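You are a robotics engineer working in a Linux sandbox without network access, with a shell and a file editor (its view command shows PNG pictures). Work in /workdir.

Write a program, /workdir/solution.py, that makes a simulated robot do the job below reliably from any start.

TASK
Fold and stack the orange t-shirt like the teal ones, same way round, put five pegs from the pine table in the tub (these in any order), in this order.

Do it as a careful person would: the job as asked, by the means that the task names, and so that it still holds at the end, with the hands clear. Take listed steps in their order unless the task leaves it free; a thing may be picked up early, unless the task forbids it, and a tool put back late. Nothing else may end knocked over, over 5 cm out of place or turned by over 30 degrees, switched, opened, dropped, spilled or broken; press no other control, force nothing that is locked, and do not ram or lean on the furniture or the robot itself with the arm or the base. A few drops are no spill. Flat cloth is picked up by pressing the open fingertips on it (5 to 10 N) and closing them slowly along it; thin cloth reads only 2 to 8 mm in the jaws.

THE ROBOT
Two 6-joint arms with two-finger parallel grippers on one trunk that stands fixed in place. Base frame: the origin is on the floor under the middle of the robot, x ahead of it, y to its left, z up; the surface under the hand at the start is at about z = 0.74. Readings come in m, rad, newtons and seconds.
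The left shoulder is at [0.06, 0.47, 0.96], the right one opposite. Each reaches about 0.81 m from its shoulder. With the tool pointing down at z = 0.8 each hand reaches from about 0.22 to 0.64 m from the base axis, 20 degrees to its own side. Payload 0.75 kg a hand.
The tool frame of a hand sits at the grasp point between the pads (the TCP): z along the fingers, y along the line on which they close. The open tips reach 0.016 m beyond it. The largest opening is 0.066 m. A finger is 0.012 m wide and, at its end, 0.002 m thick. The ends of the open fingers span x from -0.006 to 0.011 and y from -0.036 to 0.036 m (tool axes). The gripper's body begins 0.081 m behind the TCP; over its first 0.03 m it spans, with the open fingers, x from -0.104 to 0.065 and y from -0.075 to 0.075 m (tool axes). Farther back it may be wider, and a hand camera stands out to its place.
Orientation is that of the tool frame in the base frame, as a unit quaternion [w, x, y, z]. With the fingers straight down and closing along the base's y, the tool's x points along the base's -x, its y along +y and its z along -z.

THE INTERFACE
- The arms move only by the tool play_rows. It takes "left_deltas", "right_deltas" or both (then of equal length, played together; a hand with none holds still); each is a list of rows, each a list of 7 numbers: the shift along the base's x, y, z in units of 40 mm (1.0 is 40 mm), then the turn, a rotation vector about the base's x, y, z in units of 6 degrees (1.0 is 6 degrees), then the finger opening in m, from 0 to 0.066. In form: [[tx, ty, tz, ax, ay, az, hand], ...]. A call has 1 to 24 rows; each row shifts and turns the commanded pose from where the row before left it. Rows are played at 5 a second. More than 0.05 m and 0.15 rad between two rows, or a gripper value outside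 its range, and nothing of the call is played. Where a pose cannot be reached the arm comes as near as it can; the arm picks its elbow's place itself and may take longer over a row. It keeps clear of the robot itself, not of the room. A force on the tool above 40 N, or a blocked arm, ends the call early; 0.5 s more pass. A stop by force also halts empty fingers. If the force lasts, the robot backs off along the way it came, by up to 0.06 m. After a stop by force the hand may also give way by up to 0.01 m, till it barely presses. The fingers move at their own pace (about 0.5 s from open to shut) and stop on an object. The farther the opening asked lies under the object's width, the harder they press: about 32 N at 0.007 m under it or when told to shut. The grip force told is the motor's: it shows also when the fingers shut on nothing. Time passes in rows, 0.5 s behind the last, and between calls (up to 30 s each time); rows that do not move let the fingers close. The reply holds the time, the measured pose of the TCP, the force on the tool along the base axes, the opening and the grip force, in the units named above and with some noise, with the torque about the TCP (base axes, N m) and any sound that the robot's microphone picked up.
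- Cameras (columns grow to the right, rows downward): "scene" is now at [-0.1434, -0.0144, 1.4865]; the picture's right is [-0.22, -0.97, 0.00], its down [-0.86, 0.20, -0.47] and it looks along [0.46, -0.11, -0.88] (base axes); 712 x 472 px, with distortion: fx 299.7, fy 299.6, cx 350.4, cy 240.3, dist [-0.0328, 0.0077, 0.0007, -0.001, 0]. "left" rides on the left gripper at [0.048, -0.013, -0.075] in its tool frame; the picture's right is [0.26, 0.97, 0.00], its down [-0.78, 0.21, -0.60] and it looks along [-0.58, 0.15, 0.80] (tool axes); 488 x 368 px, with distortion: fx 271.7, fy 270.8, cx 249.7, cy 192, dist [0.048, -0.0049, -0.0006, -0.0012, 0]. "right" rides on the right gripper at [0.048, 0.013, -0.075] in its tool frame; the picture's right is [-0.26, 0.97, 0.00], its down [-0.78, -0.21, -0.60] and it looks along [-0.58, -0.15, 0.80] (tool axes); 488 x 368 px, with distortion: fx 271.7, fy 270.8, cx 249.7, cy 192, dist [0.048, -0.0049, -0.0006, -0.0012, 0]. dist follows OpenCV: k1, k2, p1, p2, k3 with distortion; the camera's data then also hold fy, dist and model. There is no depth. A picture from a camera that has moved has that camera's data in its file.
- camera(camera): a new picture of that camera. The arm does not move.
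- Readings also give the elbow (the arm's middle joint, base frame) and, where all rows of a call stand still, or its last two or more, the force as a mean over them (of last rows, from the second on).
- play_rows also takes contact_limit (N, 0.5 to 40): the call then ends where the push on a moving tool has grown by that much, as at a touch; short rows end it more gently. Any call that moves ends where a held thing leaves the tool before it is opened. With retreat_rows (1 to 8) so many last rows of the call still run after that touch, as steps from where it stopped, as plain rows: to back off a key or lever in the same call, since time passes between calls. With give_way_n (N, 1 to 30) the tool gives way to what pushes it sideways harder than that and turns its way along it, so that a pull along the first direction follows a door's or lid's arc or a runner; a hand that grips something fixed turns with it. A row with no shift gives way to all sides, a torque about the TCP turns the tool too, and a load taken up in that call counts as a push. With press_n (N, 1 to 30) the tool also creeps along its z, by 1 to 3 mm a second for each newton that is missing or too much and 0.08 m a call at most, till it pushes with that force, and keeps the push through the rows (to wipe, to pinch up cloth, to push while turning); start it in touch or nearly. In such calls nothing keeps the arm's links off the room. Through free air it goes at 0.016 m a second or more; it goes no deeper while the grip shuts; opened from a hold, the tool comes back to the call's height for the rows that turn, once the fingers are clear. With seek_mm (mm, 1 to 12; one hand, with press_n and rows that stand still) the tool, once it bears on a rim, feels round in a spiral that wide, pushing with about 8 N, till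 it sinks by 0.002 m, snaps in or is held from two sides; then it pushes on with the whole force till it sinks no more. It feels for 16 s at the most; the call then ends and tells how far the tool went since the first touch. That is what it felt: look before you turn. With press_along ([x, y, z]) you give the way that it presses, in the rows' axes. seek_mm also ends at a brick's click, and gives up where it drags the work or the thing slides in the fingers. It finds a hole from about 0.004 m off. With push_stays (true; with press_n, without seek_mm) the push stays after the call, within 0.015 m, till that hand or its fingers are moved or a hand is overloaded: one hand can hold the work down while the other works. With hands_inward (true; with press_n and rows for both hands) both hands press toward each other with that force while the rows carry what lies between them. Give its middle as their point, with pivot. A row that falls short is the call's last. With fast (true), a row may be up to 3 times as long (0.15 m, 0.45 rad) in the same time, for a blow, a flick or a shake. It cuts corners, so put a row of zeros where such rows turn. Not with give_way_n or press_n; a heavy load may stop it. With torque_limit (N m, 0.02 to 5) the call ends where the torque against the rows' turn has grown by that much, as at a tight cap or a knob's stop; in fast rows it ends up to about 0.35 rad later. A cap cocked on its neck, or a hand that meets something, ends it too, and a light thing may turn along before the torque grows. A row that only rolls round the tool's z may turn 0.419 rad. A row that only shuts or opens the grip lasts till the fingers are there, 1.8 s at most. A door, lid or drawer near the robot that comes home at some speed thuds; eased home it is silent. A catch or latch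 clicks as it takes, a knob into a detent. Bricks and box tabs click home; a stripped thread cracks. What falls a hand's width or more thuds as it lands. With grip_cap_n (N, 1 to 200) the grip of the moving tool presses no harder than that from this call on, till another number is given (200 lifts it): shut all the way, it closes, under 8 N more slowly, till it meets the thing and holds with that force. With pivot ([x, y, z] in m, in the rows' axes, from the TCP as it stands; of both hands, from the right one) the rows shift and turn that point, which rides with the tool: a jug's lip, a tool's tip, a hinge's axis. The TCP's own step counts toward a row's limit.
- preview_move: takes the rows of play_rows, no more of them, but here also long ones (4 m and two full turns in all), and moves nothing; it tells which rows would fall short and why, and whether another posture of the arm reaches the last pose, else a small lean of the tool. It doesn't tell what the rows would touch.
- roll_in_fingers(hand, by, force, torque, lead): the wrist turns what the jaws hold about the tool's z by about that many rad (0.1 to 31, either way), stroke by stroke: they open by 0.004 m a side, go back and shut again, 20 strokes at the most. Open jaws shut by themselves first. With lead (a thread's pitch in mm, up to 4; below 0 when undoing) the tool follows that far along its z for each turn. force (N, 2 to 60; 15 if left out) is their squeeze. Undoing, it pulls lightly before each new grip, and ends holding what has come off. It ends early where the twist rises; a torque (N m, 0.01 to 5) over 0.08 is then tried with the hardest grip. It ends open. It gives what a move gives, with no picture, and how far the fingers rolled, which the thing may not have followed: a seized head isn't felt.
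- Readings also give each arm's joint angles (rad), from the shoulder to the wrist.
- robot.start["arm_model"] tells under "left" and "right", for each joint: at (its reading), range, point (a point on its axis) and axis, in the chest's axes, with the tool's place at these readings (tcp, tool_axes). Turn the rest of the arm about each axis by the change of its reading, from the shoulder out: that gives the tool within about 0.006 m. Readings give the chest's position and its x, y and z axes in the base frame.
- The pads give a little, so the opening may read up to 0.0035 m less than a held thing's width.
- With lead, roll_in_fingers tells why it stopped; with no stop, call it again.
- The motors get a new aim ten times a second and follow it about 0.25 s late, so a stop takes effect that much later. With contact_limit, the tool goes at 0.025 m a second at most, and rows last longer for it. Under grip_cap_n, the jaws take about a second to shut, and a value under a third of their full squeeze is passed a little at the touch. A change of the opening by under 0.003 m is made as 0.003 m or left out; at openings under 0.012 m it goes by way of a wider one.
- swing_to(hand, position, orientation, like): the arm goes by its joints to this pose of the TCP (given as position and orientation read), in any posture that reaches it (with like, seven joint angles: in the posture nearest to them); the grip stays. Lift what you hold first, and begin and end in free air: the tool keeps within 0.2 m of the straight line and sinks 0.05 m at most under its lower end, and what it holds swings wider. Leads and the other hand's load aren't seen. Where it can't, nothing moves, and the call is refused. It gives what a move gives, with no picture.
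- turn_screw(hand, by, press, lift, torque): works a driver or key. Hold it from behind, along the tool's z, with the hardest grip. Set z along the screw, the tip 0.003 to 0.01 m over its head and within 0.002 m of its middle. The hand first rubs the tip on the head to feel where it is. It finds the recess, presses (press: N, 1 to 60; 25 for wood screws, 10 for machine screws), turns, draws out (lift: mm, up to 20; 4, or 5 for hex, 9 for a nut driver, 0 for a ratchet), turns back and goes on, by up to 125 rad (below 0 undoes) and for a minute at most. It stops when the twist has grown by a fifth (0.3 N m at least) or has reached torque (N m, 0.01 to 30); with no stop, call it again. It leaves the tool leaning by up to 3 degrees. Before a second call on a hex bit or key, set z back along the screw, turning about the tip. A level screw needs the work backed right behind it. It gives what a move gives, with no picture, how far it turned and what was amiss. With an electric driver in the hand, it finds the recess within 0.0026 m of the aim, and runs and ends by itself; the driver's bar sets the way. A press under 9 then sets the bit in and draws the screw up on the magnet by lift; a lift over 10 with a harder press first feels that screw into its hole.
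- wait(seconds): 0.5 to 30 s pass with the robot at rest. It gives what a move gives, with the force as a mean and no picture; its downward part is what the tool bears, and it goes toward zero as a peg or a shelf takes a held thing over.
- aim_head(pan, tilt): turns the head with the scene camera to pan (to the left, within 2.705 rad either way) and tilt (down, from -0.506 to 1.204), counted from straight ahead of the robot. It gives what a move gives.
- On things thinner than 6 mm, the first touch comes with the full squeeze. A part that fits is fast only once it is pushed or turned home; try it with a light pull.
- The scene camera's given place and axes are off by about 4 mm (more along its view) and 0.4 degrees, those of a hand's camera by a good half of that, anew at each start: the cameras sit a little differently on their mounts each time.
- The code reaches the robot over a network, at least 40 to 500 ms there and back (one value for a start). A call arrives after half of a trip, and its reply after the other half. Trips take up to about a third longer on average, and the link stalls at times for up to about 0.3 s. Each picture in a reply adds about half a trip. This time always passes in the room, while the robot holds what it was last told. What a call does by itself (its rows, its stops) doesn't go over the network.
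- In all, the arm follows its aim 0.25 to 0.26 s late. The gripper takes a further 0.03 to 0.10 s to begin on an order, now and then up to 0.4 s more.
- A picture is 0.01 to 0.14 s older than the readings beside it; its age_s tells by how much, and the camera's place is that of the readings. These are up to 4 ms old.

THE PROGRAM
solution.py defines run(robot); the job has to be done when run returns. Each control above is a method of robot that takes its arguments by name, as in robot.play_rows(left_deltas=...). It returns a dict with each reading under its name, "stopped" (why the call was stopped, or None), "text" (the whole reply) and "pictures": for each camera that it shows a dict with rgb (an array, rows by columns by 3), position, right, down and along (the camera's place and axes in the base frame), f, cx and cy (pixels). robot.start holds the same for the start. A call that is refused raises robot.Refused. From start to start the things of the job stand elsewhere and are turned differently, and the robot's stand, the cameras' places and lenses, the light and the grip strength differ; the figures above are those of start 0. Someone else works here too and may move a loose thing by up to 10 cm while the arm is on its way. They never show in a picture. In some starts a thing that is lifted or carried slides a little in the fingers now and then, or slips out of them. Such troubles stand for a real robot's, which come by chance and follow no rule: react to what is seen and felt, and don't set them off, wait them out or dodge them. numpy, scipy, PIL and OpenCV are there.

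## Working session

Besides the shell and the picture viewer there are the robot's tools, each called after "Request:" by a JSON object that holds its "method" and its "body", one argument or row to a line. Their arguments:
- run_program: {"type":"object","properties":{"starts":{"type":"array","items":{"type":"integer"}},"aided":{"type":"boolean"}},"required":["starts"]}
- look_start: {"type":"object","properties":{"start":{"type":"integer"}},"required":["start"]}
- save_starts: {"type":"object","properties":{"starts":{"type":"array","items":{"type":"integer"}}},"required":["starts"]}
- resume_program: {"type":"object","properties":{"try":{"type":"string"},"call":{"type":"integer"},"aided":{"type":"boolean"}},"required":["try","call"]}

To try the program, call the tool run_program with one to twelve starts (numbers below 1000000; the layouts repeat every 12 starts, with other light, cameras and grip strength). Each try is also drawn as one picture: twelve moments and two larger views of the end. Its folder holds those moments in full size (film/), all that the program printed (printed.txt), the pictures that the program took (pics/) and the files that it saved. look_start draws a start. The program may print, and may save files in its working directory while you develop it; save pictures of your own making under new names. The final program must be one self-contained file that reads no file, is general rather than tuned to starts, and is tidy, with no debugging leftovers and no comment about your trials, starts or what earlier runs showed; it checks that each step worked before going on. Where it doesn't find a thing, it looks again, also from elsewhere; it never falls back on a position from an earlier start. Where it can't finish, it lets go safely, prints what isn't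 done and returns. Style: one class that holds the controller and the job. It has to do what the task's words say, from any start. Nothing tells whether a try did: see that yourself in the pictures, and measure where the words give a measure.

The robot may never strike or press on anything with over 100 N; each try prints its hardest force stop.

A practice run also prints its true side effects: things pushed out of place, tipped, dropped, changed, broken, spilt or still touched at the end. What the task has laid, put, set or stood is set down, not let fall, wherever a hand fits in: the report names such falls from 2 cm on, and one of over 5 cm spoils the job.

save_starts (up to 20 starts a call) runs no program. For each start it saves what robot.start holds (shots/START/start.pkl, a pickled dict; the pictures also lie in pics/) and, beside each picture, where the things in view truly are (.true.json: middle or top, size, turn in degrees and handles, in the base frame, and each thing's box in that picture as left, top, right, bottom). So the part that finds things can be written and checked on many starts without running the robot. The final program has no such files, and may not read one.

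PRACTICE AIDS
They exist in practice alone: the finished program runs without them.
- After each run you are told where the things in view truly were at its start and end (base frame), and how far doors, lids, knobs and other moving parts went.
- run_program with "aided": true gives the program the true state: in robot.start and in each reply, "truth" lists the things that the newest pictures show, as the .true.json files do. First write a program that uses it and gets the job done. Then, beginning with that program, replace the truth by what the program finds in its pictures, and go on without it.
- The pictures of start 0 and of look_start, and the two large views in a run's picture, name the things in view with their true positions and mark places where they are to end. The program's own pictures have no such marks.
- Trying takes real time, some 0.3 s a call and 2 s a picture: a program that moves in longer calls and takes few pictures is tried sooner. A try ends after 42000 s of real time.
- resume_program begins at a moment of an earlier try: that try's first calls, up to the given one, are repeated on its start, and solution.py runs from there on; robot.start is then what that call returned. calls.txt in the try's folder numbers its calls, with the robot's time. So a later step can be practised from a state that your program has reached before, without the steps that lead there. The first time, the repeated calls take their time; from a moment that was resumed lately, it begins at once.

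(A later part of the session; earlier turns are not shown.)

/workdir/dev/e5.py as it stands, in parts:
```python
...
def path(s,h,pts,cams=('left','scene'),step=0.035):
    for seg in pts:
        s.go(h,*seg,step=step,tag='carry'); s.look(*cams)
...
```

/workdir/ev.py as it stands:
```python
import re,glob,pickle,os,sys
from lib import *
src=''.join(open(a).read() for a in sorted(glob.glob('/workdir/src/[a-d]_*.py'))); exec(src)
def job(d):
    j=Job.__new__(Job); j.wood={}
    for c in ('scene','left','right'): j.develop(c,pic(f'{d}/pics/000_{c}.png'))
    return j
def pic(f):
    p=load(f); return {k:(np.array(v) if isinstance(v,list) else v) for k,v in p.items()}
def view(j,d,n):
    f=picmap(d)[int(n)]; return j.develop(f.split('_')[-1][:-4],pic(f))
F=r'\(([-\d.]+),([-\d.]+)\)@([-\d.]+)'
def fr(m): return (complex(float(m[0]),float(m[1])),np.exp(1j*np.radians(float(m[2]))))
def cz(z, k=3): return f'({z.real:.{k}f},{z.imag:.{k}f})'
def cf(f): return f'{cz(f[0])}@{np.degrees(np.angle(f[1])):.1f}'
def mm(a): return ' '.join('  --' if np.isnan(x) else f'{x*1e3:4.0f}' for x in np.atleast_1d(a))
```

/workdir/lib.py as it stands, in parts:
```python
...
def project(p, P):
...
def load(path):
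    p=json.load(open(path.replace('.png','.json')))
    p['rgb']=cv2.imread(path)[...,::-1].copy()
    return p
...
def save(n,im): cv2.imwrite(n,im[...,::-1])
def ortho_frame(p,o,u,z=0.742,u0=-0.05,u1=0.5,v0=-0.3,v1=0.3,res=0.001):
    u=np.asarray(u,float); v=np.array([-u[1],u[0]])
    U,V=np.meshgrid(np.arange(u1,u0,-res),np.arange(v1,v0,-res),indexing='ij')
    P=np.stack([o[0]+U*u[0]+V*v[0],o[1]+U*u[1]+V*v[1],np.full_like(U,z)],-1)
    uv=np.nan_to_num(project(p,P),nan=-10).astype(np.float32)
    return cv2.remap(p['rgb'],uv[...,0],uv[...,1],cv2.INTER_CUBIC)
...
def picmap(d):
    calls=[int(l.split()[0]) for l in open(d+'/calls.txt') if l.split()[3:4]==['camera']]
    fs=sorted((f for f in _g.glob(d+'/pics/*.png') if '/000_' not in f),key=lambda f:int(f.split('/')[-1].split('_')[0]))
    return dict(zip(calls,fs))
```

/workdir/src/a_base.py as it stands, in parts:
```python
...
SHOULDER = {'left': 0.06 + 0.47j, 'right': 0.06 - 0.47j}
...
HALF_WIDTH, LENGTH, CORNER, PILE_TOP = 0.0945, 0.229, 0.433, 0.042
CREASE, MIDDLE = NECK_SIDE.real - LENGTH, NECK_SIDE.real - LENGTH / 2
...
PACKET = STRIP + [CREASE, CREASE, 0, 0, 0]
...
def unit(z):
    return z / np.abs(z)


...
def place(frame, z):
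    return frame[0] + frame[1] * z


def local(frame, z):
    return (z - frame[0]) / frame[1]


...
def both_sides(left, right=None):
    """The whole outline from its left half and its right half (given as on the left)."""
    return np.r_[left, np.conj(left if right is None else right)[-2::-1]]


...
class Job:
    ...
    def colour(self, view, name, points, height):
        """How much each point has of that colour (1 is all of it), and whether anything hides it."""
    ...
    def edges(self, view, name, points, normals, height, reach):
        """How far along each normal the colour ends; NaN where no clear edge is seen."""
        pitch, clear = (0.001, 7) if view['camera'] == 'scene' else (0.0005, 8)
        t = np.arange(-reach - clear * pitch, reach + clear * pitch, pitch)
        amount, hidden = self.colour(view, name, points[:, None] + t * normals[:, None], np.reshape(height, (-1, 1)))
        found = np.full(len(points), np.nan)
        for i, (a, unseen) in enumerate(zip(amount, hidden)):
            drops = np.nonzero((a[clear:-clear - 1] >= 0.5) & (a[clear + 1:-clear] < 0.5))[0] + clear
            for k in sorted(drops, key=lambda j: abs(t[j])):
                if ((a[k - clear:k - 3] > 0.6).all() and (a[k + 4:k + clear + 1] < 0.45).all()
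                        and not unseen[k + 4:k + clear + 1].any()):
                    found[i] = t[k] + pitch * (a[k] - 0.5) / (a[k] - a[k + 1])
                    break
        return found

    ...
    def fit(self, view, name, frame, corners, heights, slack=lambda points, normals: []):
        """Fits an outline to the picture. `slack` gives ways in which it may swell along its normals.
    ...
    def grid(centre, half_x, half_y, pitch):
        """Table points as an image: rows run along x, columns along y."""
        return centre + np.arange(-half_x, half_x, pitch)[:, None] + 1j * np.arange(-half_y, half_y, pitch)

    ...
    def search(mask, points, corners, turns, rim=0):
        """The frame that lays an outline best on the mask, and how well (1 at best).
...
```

```bash
cd /workdir; for n in 8 4; do awk '/SNAP strip/ {p=1} p' runs/016_start$n/log.txt | head -34 | grep -vE " r tip" | cut -c1-140 | sed 's/left hand out of reach, approached as far as the arm can//' ; done;  for n in 0 2 3 5 6 7 9 10 11; do echo -n "$n "; grep -m1 "SNAP strip" runs/016_start$n/log.txt | tr '\n' ' ';  grep -E "^press.* l tip" runs/016_start$n/log.txt | head -1 | cut -c22-100; done; grep -B2 -A1 -m1 "can't take" runs/016_start5/log.txt | cut -c1-140; grep -B1 -A1 "row 3: the arm would" runs/016_start4/log.txt | cut -c1-140
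```

```text
   SNAP strip 49 (0.237,-0.204)@10.6
pinch     #51 t=80/760 l tip=[0.24,-0.115,0.031] lag=[5,-9,12] L=24 F=[2,-5,5] o=49.9 g=0 
   PEEK #52 left orange 26 [12, 13] (-12.2,5.5)
   PEEK #53 right orange 27 [13, 14] (-3.2,-3.1)
pinch     #54 t=82/762 l tip=[0.228,-0.11,0.024] lag=[5,-10,15] L=24 F=[2,-8,4] o=49.9 g=0 
press     #55 t=83/767 l tip=[0.231,-0.119,0.014] lag=[4,-4,6] L=25 F=[-6,18,5] o=49.9 g=0 
press     #56 t=84/775 l tip=[0.232,-0.121,0.01] lag=[3,-2,4] L=25 F=[-7,18,7] o=49.9 g=0 
press     #57 t=85/790 l tip=[0.232,-0.121,0.01] lag=[0,0,0] L=26 F=[-5,14,7] o=50.1 g=0 
   !! : row 1 (row 1: the arm would meet the robot's body; short by 0.004 m and 0.0 
press     #58 t=85/803 l tip=[0.232,-0.121,0.01] lag=[0,0,0] L=26 F=[-5,18,9] o=50.1 g=1 
   !! : row 1 (row 1: the arm would meet the robot's body; short by 0.014 m and 0.0 
press     #59 t=86/814 l tip=[0.232,-0.121,0.01] lag=[0,0,0] L=26 F=[-6,17,9] o=50.1 g=0 
   !! : row 1 (row 1: the arm would meet the robot's body; short by 0.014 m and 0.0 
pinch     #63 t=92/897 l tip=[0.233,-0.123,0.01] lag=[0,0,0] L=26 F=[-3,12,5] o=18.4 g=0 
   !! : row 1 (row 1: the arm would meet the robot's body; short by 0.019 m and 0.01
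pinch     #64 t=94/947 l tip=[0.233,-0.123,0.01] lag=[0,0,0] L=26 F=[-2,6,0] o=4.2 g=31 
pinch     #65 t=96/969 l tip=[0.232,-0.122,0.009] lag=[1,-1,4] L=26 F=[3,-11,-4] o=4.2 g=31 
fold_hem  #66 t=96/993 l tip=[0.244,-0.118,0.031] lag=[-1,-3,12] L=25 F=[-2,3,-8] o=4.2 g=31 
fold_hem  #67 t=98/1022 l tip=[0.226,-0.117,0.122] lag=[4,-5,20] L=29 F=[6,-15,-6] o=4.2 g=31 
fold_hem  #68 t=100/1055 l tip=[0.187,-0.135,0.23] lag=[1,1,18] L=47 F=[6,-21,1] o=4.0 g=31 
   PEEK #69 scene orange 80 [9, 22] (-8.5,-13.3)
   SNAP top 69 (0.057,-0.238)@10.6 drift (-11,-12)
   SHIRT top own (0.133,-0.080,0.228) (0.148,0.073,0.229) (0.355,-0.028,0.013) (0.346,0.024,0.016) neck (0.422,0.001,0.002) top 0.248 mid (0
   SNAP strip 53 (0.243,-0.191)@7.7
pinch     #55 t=98/905 l tip=[0.248,-0.117,0.027] lag=[5,-3,16] L=23 F=[2,-4,5] o=49.9 g=0 
   PEEK #56 left orange 25 [11, 14] (-4.9,-4.1)
   PEEK #57 right orange 24 [10, 13] (6.3,8.2)
pinch     #58 t=100/932 l tip=[0.245,-0.124,0.03] lag=[3,0,9] L=24 F=[1,-4,6] o=49.9 g=0 
press     #59 t=101/951 l tip=[0.247,-0.125,0.017] lag=[3,1,-3] L=25 F=[-4,11,21] o=51.8 g=4 
pinch     #60 t=103/979 l tip=[0.249,-0.128,0.015] lag=[0,0,0] L=26 F=[2,-2,-1] o=36.8 g=0 stopped in row 4 (left hand): the force on the to
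pinch     #61 t=105/1022 l tip=[0.248,-0.128,0.015] lag=[0,-1,0] L=26 F=[1,0,0] o=4.8 g=23 
pinch     #62 t=106/1059 l tip=[0.248,-0.125,0.015] lag=[1,-4,5] L=25 F=[2,-3,-6] o=4.8 g=23 
fold_hem  #63 t=107/1086 l tip=[0.261,-0.125,0.044] lag=[-2,-2,5] L=25 F=[0,-1,-8] o=4.8 g=23 
fold_hem  #64 t=109/1124 l tip=[0.238,-0.125,0.124] lag=[4,-1,12] L=30 F=[8,-22,-4] o=4.8 g=23 
fold_hem  #65 t=110/1171 l tip=[0.195,-0.135,0.23] lag=[1,2,10] L=47 F=[6,-20,-1] o=4.5 g=23 
   PEEK #66 scene orange 74 [8, 23] (-11.4,-26.7)
   SNAP top 66 (0.056,-0.217)@7.7 drift (-15,-25)
   SHIRT top own (0.142,-0.064,0.222) (0.150,0.065,0.219) (0.359,-0.050,0.022) (0.278,-0.107,0.014) neck (0.429,-0.026,0.002) top 0.238 mid 
fold_hem  #67 t=114/1250 l tip=[0.387,-0.131,0.077] lag=[-4,2,-2] L=32 F=[-12,19,3] o=4.5 g=23 
fold_hem  #68 t=115/1290 l tip=[0.416,-0.124,0.027] lag=[2,0,1] L=36 F=[-13,17,9] o=4.5 g=23 
let_go    #69 t=116/1322 l tip=[0.418,-0.123,0.026] lag=[1,-1,2] L=36 F=[-10,12,8] o=24.0 g=0 
let_go    #70 t=117/1356 l tip=[0.408,-0.085,0.063] lag=[1,-5,13] L=35 F=[15,-23,-6] o=24.6 g=0 
park      #71 t=122/1378 l tip=[0.263,0.476,0.295] lag=[-3,4,-15] L=1 F=[3,-1,-9] o=65.9 g=0 
0    SNAP strip 49 (0.261,-0.263)@20.2 2 l tip=[0.257,-0.187,0.014] lag=[4,-3,3] L=29 F=[-8,23,8] o=50.2 g=0 
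2    SNAP strip 68 (0.240,-0.209)@11.5 007 l tip=[0.267,-0.143,0.021] lag=[-2,-4,8] L=25 F=[-8,21,4] o=50.0 g=0 
3    SNAP strip 62 (0.240,-0.208)@10.9 305 l tip=[0.25,-0.146,0.015] lag=[1,0,-4] L=25 F=[-3,12,13] o=50.8 g=2 
5    SNAP strip 44 (0.245,-0.172)@2.8 4 l tip=[0.245,-0.121,0.015] lag=[4,-2,-2] L=25 F=[-10,26,15] o=51.0 g=3 
6    SNAP strip 40 (0.238,-0.193)@7.7 4 l tip=[0.252,-0.132,0.018] lag=[3,0,-4] L=25 F=[-10,28,17] o=51.0 g=3 
7    SNAP strip 46 (0.265,-0.283)@24.0 1 l tip=[0.272,-0.193,0.024] lag=[-1,-5,10] L=36 F=[-8,29,5] o=50.0 g=0 
9    SNAP strip 59 (0.240,-0.200)@9.8 9 l tip=[0.264,-0.121,0.012] lag=[-1,-3,8] L=24 F=[-6,18,5] o=50.1 g=0 
10    SNAP strip 57 (0.241,-0.201)@9.9 0 l tip=[0.257,-0.142,0.012] lag=[3,-3,6] L=25 F=[-7,20,5] o=50.0 g=0 
11    SNAP strip 48 (0.265,-0.258)@20.6 9 l tip=[0.264,-0.169,0.017] lag=[-1,-2,8] L=27 F=[-6,22,6] o=50.0 g=0 
set_peg   #125 t=180/2025 l tip=[0.58,0.378,0.026] lag=[-2,1,-8] L=1 F=[14,-2,20] o=16.7 g=33 
set_peg   #126 t=182/2027 l tip=[0.579,0.377,0.026] lag=[0,0,0] L=2 F=[-4,1,0] o=26.7 g=0 
   !! left hand out of reach, approached as far as the arm can: row 1 (row 1: the arm can't take that pose from this posture; short by 0.0 m
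set_peg   #127 t=183/2029 l tip=[0.572,0.379,0.086] lag=[16,-3,31] L=1 F=[1,0,-8] o=26.7 g=0 
take_peg  #107 t=184/2235 l tip=[0.221,0.292,0.009] lag=[0,0,0] L=1 F=[-6,8,7] o=49.9 g=0 
   !! left hand out of reach, approached as far as the arm can: row 3 (row 3: the arm would meet the robot's body; short by 0.006 m and 0.0 
take_peg  #108 t=186/2237 l tip=[0.221,0.291,0.009] lag=[0,0,0] L=1 F=[-7,5,8] o=16.6 g=23 
```

```bash
cd /workdir; awk '/scene tub/ {p=1} p' runs/016_start0/log.txt | grep -E "set_peg|tub" | head -24 | cut -c1-110;  python3 - <<'E'
from ev import *
print([t for t in json.load(open(f'shots/0/pics/000_scene.true.json'))['things'] if 'tub' in t['name']])
for n in range(12):
    L=open(f'runs/016_start{n}/log.txt').read().split('\n')
    f=fr([re.search(F,l) for l in L if 'scene teal' in l][-1].groups())
    T=[t for m in range(n,70,12) if os.path.exists(f'shots/{m}') for t in json.load(open(f'shots/{m}/pics/000_scene.true.json'))['things'] if t['name'].startswith('folded') and m==n]
    tb=[complex(l.split()[4]) for k,l in enumerate(L) if 'scene tub' in l and L[k-1].startswith('park')]
    print(n,len(T),round(abs(tb[0]-SHOULDER['left']),3),[round(((b-a)/unit(tb[0]-SHOULDER['left'])).real*1e3) for a,b in zip(tb,tb[1:])])
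E
```

```text
   NOTE #100 scene tub 0.743+0.270j 0.76 1.00
   NOTE #110 tub (1-9j) 10 13
   NOTE #111 scene tub 0.745+0.271j 0.66 0.64
set_peg   #112 t=169/2024 l tip=[0.769,0.251,0.065] lag=[-1,3,-10] L=46 F=[-5,0,5] o=15.8 g=31 
set_peg   #113 t=170/2025 l tip=[0.768,0.252,0.027] lag=[1,4,-8] L=46 F=[-8,2,6] o=15.8 g=32 
set_peg   #114 t=170/2026 l tip=[0.768,0.253,0.017] lag=[1,4,-11] L=46 F=[-27,7,10] o=15.8 g=32 
set_peg   #115 t=172/2028 l tip=[0.768,0.253,0.018] lag=[1,4,-12] L=46 F=[-9,3,1] o=25.6 g=0 
set_peg   #116 t=174/2029 l tip=[0.741,0.263,0.082] lag=[7,-1,14] L=43 F=[30,-11,-7] o=25.6 g=0 
   NOTE #118 scene tub 0.724+0.276j 0.67 1.00
   NOTE #128 tub (1-0j) 0 23
   NOTE #130 scene tub 0.724+0.276j 0.68 1.00
   NOTE #132 tub (1-9j) 4 23
set_peg   #133 t=202/2058 l tip=[0.718,0.278,0.038] lag=[8,-2,17] L=33 F=[8,-3,5] o=14.7 g=32 
set_peg   #134 t=202/2059 l tip=[0.724,0.277,0.032] lag=[6,-2,14] L=33 F=[-33,8,5] o=14.7 g=33 
set_peg   #135 t=203/2060 l tip=[0.725,0.276,0.022] lag=[3,-1,6] L=34 F=[10,-4,9] o=14.7 g=32 
set_peg   #136 t=204/2062 l tip=[0.727,0.275,0.025] lag=[2,0,3] L=34 F=[18,-6,-1] o=24.6 g=0 
set_peg   #137 t=206/2064 l tip=[0.705,0.284,0.087] lag=[10,-5,31] L=31 F=[28,-10,-5] o=24.8 g=0 
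   NOTE #139 scene tub 0.708+0.283j 0.56 1.00
   NOTE #149 tub -7j 3 15
   NOTE #151 scene tub 0.708+0.283j 0.57 1.00
   NOTE #153 tub (1-7j) 2 24
set_peg   #154 t=232/2091 l tip=[0.689,0.289,0.044] lag=[4,-4,11] L=24 F=[9,-2,9] o=15.5 g=32 
set_peg   #155 t=232/2093 l tip=[0.691,0.285,0.031] lag=[3,-2,14] L=23 F=[-31,10,3] o=15.5 g=32 
set_peg   #156 t=233/2094 l tip=[0.691,0.286,0.023] lag=[3,-2,8] L=24 F=[14,-4,10] o=15.5 g=32 
[{'name': 'peg tub', 'top': [0.739, 0.26, 0.744], 'size': [0.104, 0.104], 'yaw': 75.0}]
0 0 0.712 [-20, -17, -18, -6, 0]
1 0 0.704 [-4, -20, -8, 2, 0, -1]
2 0 0.555 [0, 0, -1, 0, -1]
3 0 0.641 [1, -2, -19, 0, -8]
4 2 0.692 [-17, -9, -14, 1, 0]
5 0 0.531 [0, 0, -2, -2, 0, 0, 0]
6 0 0.71 [-18, -15, -12, 0, 0, -1]
7 0 0.684 [-9, -14, -21, -2, 2]
8 0 0.666 [0, -4, 0, 0, 0, 0]
9 0 0.433 [1, 0, 0, 0, 0]
10 0 0.702 [-8, -15, -17, -1, -1]
11 0 0.692 [-11, -17, -13, 0, 1]
```

```bash
cd /workdir; ls runs/016_start0/film; python3 - <<'E'
from ev import *
d='runs/016_start0'; pm=picmap(d)
a=cv2.imread(pm[110]); b=cv2.imread(pm[111]); p=load(pm[111]); uv=project(p,[0.70,0.25,0.86]).astype(int)
b=cv2.resize(b[max(0,uv[1]-46):max(0,uv[1]-46)+92,uv[0]-61:uv[0]+61],(488,368),interpolation=cv2.INTER_CUBIC)
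c=cv2.imread(pm[128])
g=lambda x:(255*(x/255.)**0.6).astype(np.uint8)
cv2.imwrite('/tmp/a.png',g(np.hstack([a,b,c])))
E
```

```text
00_0s.png
01_27s.png
02_43s.png
03_55s.png
04_92s.png
05_123s.png
06_144s.png
07_178s.png
08_226s.png
09_254s.png
10_286s.png
11_299s.png
```

View /tmp/a.png

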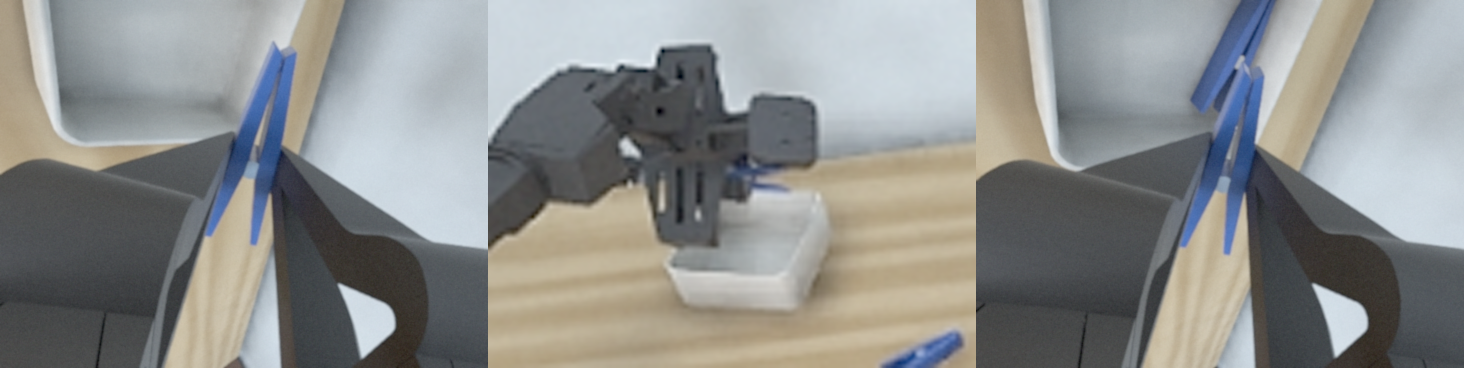

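```bash
cd /workdir; cat > t4.py <<'E'
from ev import *
P=lambda l:[np.array(eval(x)) for x in re.findall(r'\([-\d.]+,[-\d.]+,[-\d.]+\)',l)]
ims=[]
for n in (0,2,3,6,7,9,10,11):
    d=f'runs/016_start{n}'; L=open(d+'/log.txt').read().split('\n'); j=job(d); j.note=lambda *a:None
    pile=fr([re.search(F,l) for l in L if 'scene teal' in l][-1].groups())
    v=view(j,d,re.search(r'#(\d+)',[l for l in L if 'scene orange' in l][-1])[1])
    g=place(pile,j.grid(MIDDLE,0.17,0.15,0.0016))[::-1,::-1]
    a,h=j.colour(v,'orange',g,0.055)
    im=ortho_frame(v,[pile[0].real,pile[0].imag],[pile[1].real,pile[1].imag],0.795,MIDDLE-0.17,MIDDLE+0.17,-0.15,0.15,0.0016)
    m=np.dstack([np.clip(a,0,1)*255,(a>0.5)*80,h*255]).astype(np.uint8); ims.append(np.vstack([im[:212,:187],m[:212,:187]]))
save('/tmp/a.png',np.hstack(ims))
E
python3 t4.py
```

```text
(no output)
```

View /tmp/a.png

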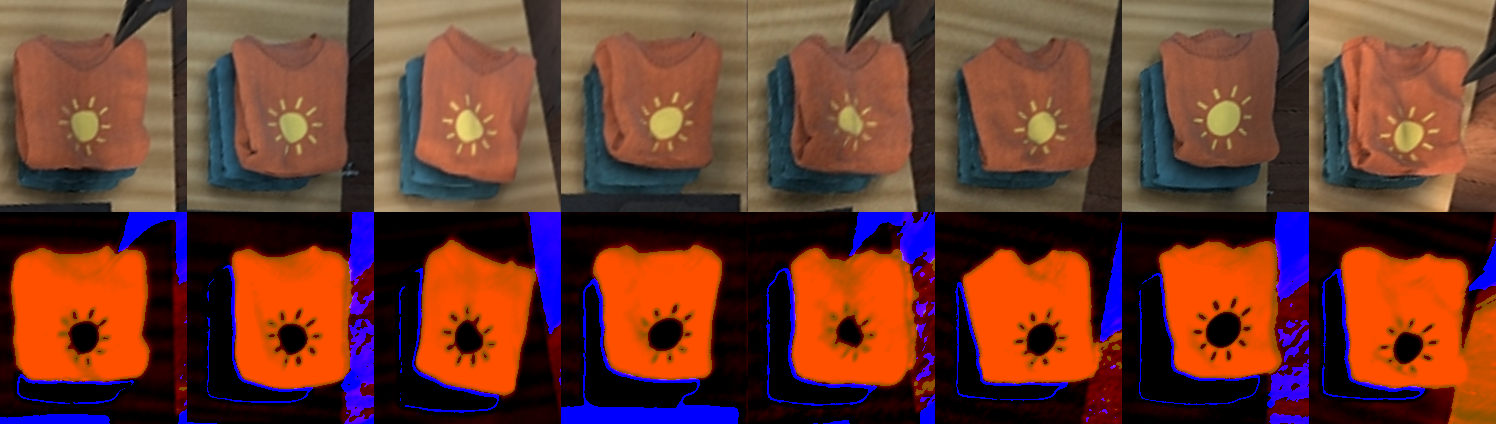

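```bash
cd /workdir; mkdir -p dev/v16 && cp src/[a-z]_*.py dev/v16/; python3 - <<'E'
s=open('src/a_base.py').read()
s=s.replace("""                if ((a[k - clear:k - 3] > 0.6).all() and (a[k + 4:k + clear + 1] < 0.45).all()
                        and not unseen[k + 4:k + clear + 1].any()):
""","""                if (a[k - clear:k - 3] > 0.6).all() and (a[k + 4:k + clear + 1] < 0.45).all() and not unseen[k + clear]:
""")
open('src/a_base.py','w').write(s)
E
cat > t4.py <<'E'
from ev import *
P=lambda l:[np.array(eval(x)) for x in re.findall(r'\([-\d.]+,[-\d.]+,[-\d.]+\)',l)]
for n in range(12):
    d=f'runs/016_start{n}'; L=open(d+'/log.txt').read().split('\n'); j=job(d); j.note=lambda *a:None
    pile=fr([re.search(F,l) for l in L if 'scene teal' in l][-1].groups())
    v=view(j,d,re.search(r'#(\d+)',[l for l in L if 'scene orange' in l][-1])[1])
    c=np.array(P([l for l in L if 'CORNERS end' in l][-1])); z=c[:,0]+1j*c[:,1]; u=np.sort(z.real); w=np.sort(z.imag); neck=P([l for l in L if 'SHIRT end' in l][-1])[4]
    near,far=z[np.argsort(z.real)[:2]],z[np.argsort(z.real)[2:]]
    f,s,m=j.fit(v,'orange',pile,both_sides(PACKET),(0.05,0.062),packet_slack); e=local(pile,place(f,MIDDLE))-MIDDLE
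    print(n,'true n/f/r/l',mm([u[:2].mean()-CREASE,neck[0]-.435,w[:2].mean()+HALF_WIDTH,w[2:].mean()-HALF_WIDTH]),f'{np.degrees(np.angle(far.mean()-near.mean())):4.0f}','seen',mm([e.real-s[1],e.real+s[1],e.imag-s[0],e.imag+s[0]]),f'{np.degrees(np.angle(f[1]/pile[1])):4.0f} {m:.2f}')
E
python3 t4.py
```

```text
0 true n/f/r/l   23   17    9   10   -2 seen   17   -3   17   30    1 0.81
1 true n/f/r/l   37   15  -18  -28   -7 seen   44   18  -21  -19    1 0.47
2 true n/f/r/l   21   15   -2  -27    3 seen    7  -11   -6  -25    2 0.60
3 true n/f/r/l   20    4   -1  -23  -10 seen    7  -11    4  -28  -11 0.55
4 true n/f/r/l   25   20    3  -58   -9 seen   21  -18  -12   44   -3 0.42
5 true n/f/r/l   19   -2    9  -17    2 seen   21   -6   -3  -17   -0 0.68
6 true n/f/r/l   19    8    4  -16    1 seen   23   -1    5    1   -3 0.66
7 true n/f/r/l   17   15    6  -23   -1 seen   12  -11  -15  -17    0 0.35
8 true n/f/r/l   54    8    6   -6    4 seen   27    8   23   -7    5 0.48
9 true n/f/r/l   21    4   -4  -12    3 seen   15  -11    0  -15    2 0.68
10 true n/f/r/l   26   19    7  -19    0 seen   20    7    9  -21    8 0.55
11 true n/f/r/l   10    0    7   -9   -2 seen    7  -11    6   -6   -1 0.50
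```

```bash
cd /workdir; for n in 0 1 2 3 4 5 6 7 8 9 10 11; do echo -n "$n "; grep stray runs/016_start$n/log.txt | awk '{printf "%s %s %s | ", $4,$5,$6}'; echo; done; python3 rep.py 016 grip
```

```text
0 -1 u=0.02 0.000 | 1 u=0.34 0.002 | 
1 -1 u=0.04 0.006 | 1 u=0.36 0.001 | 
2 -1 u=0.02 0.000 | 1 u=0.02 0.000 | 
3 -1 u=0.02 0.000 | 1 u=0.02 0.000 | 
4 -1 u=0.02 0.000 | 1 u=0.02 0.000 | 
5 -1 u=0.02 0.000 | 1 u=0.02 0.000 | 
6 -1 u=0.02 0.000 | 1 u=0.02 0.000 | 
7 -1 u=0.02 0.000 | 1 u=0.02 0.000 | 
8 -1 u=0.36 0.016 | 1 u=0.34 0.008 | 
9 -1 u=0.40 0.004 | 1 u=0.02 0.000 | 
10 -1 u=0.02 0.000 | 1 u=0.02 0.000 | 
11 -1 u=0.03 0.004 | 1 u=0.02 0.000 | 
0 r4.4/6>3.2/32>3.2/32 r4.4/11>3.6/32>3.6/32 l3.4/32>3.4/32 r4.8/22>4.6/22 r8.4/4>3.2/32>3.2/32
1 r5.0/5>5.0/5>3.8/23>3.8/23 r3.1/23>3.1/23 l0.0/18>0.0/18 r0.0/18>0.0/18 l0.0/17>0.0/17 r4.9/23>4.9/23 l0.0/18>0.0/18 r6.8/15>6.7/14 l7.4/4>5.2/15>5.2/15 r7.0/3>4.9/15>4.5/15 r8.8/7>3.6/23>3.4/23
2 r4.8/6>3.7/25>3.7/25 r3.7/7>3.1/23>3.1/22 l3.7/22>3.7/22 r3.4/27>3.4/27 r3.7/28>3.4/26
3 r4.3/6>4.3/6>3.3/27>3.3/27 r4.0/8>4.0/7>3.0/28>3.0/27 l3.3/20>3.3/20 r6.3/22>5.9/21 r5.9/18>5.3/18
4 r3.8/23>3.8/23 r4.2/8>3.8/17>3.8/17 l4.8/23>4.8/23 r6.1/12>4.8/23 r7.4/11>6.4/14>6.4/14
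5 r3.5/9>2.9/33>2.9/33 r3.4/33>3.4/32 l5.0/29>5.0/29 r3.5/33>3.5/33 r8.0/9>5.0/34>4.9/33
6 r4.3/9>3.2/28>3.2/28 r4.3/9>3.5/28>3.5/28 l3.5/28>3.5/28 r8.6/5>6.5/18>4.9/28 r6.5/6>3.2/28>3.2/28
7 r3.4/33>3.4/32 r3.1/32>3.1/32 l3.2/32>3.2/32 r4.3/32>4.1/32 r8.5/4>8.3/4>3.6/32>3.4/32
8 r3.5/31>3.5/31 r3.2/31>3.2/31 l4.2/31>4.2/31 r4.8/20>4.6/20 r3.4/31>3.2/31
9 r3.6/33>3.6/33 r3.6/11>3.1/33>3.1/32 l3.4/26>3.4/26 r8.4/5>8.4/5>6.7/16>4.8/33 r3.4/20>3.4/20
10 r3.6/27>3.6/27 r2.5/8>2.2/27>2.2/27 l7.5/4>4.3/9>3.5/24>3.5/24 r8.0/4>6.0/14>4.2/27 r2.9/27>2.7/27
11 r3.6/20>3.6/20 r3.3/32>3.3/32 l6.2/4>3.9/24>3.9/24 r7.3/6>5.7/22>5.3/22 r4.3/31>4.2/32
```

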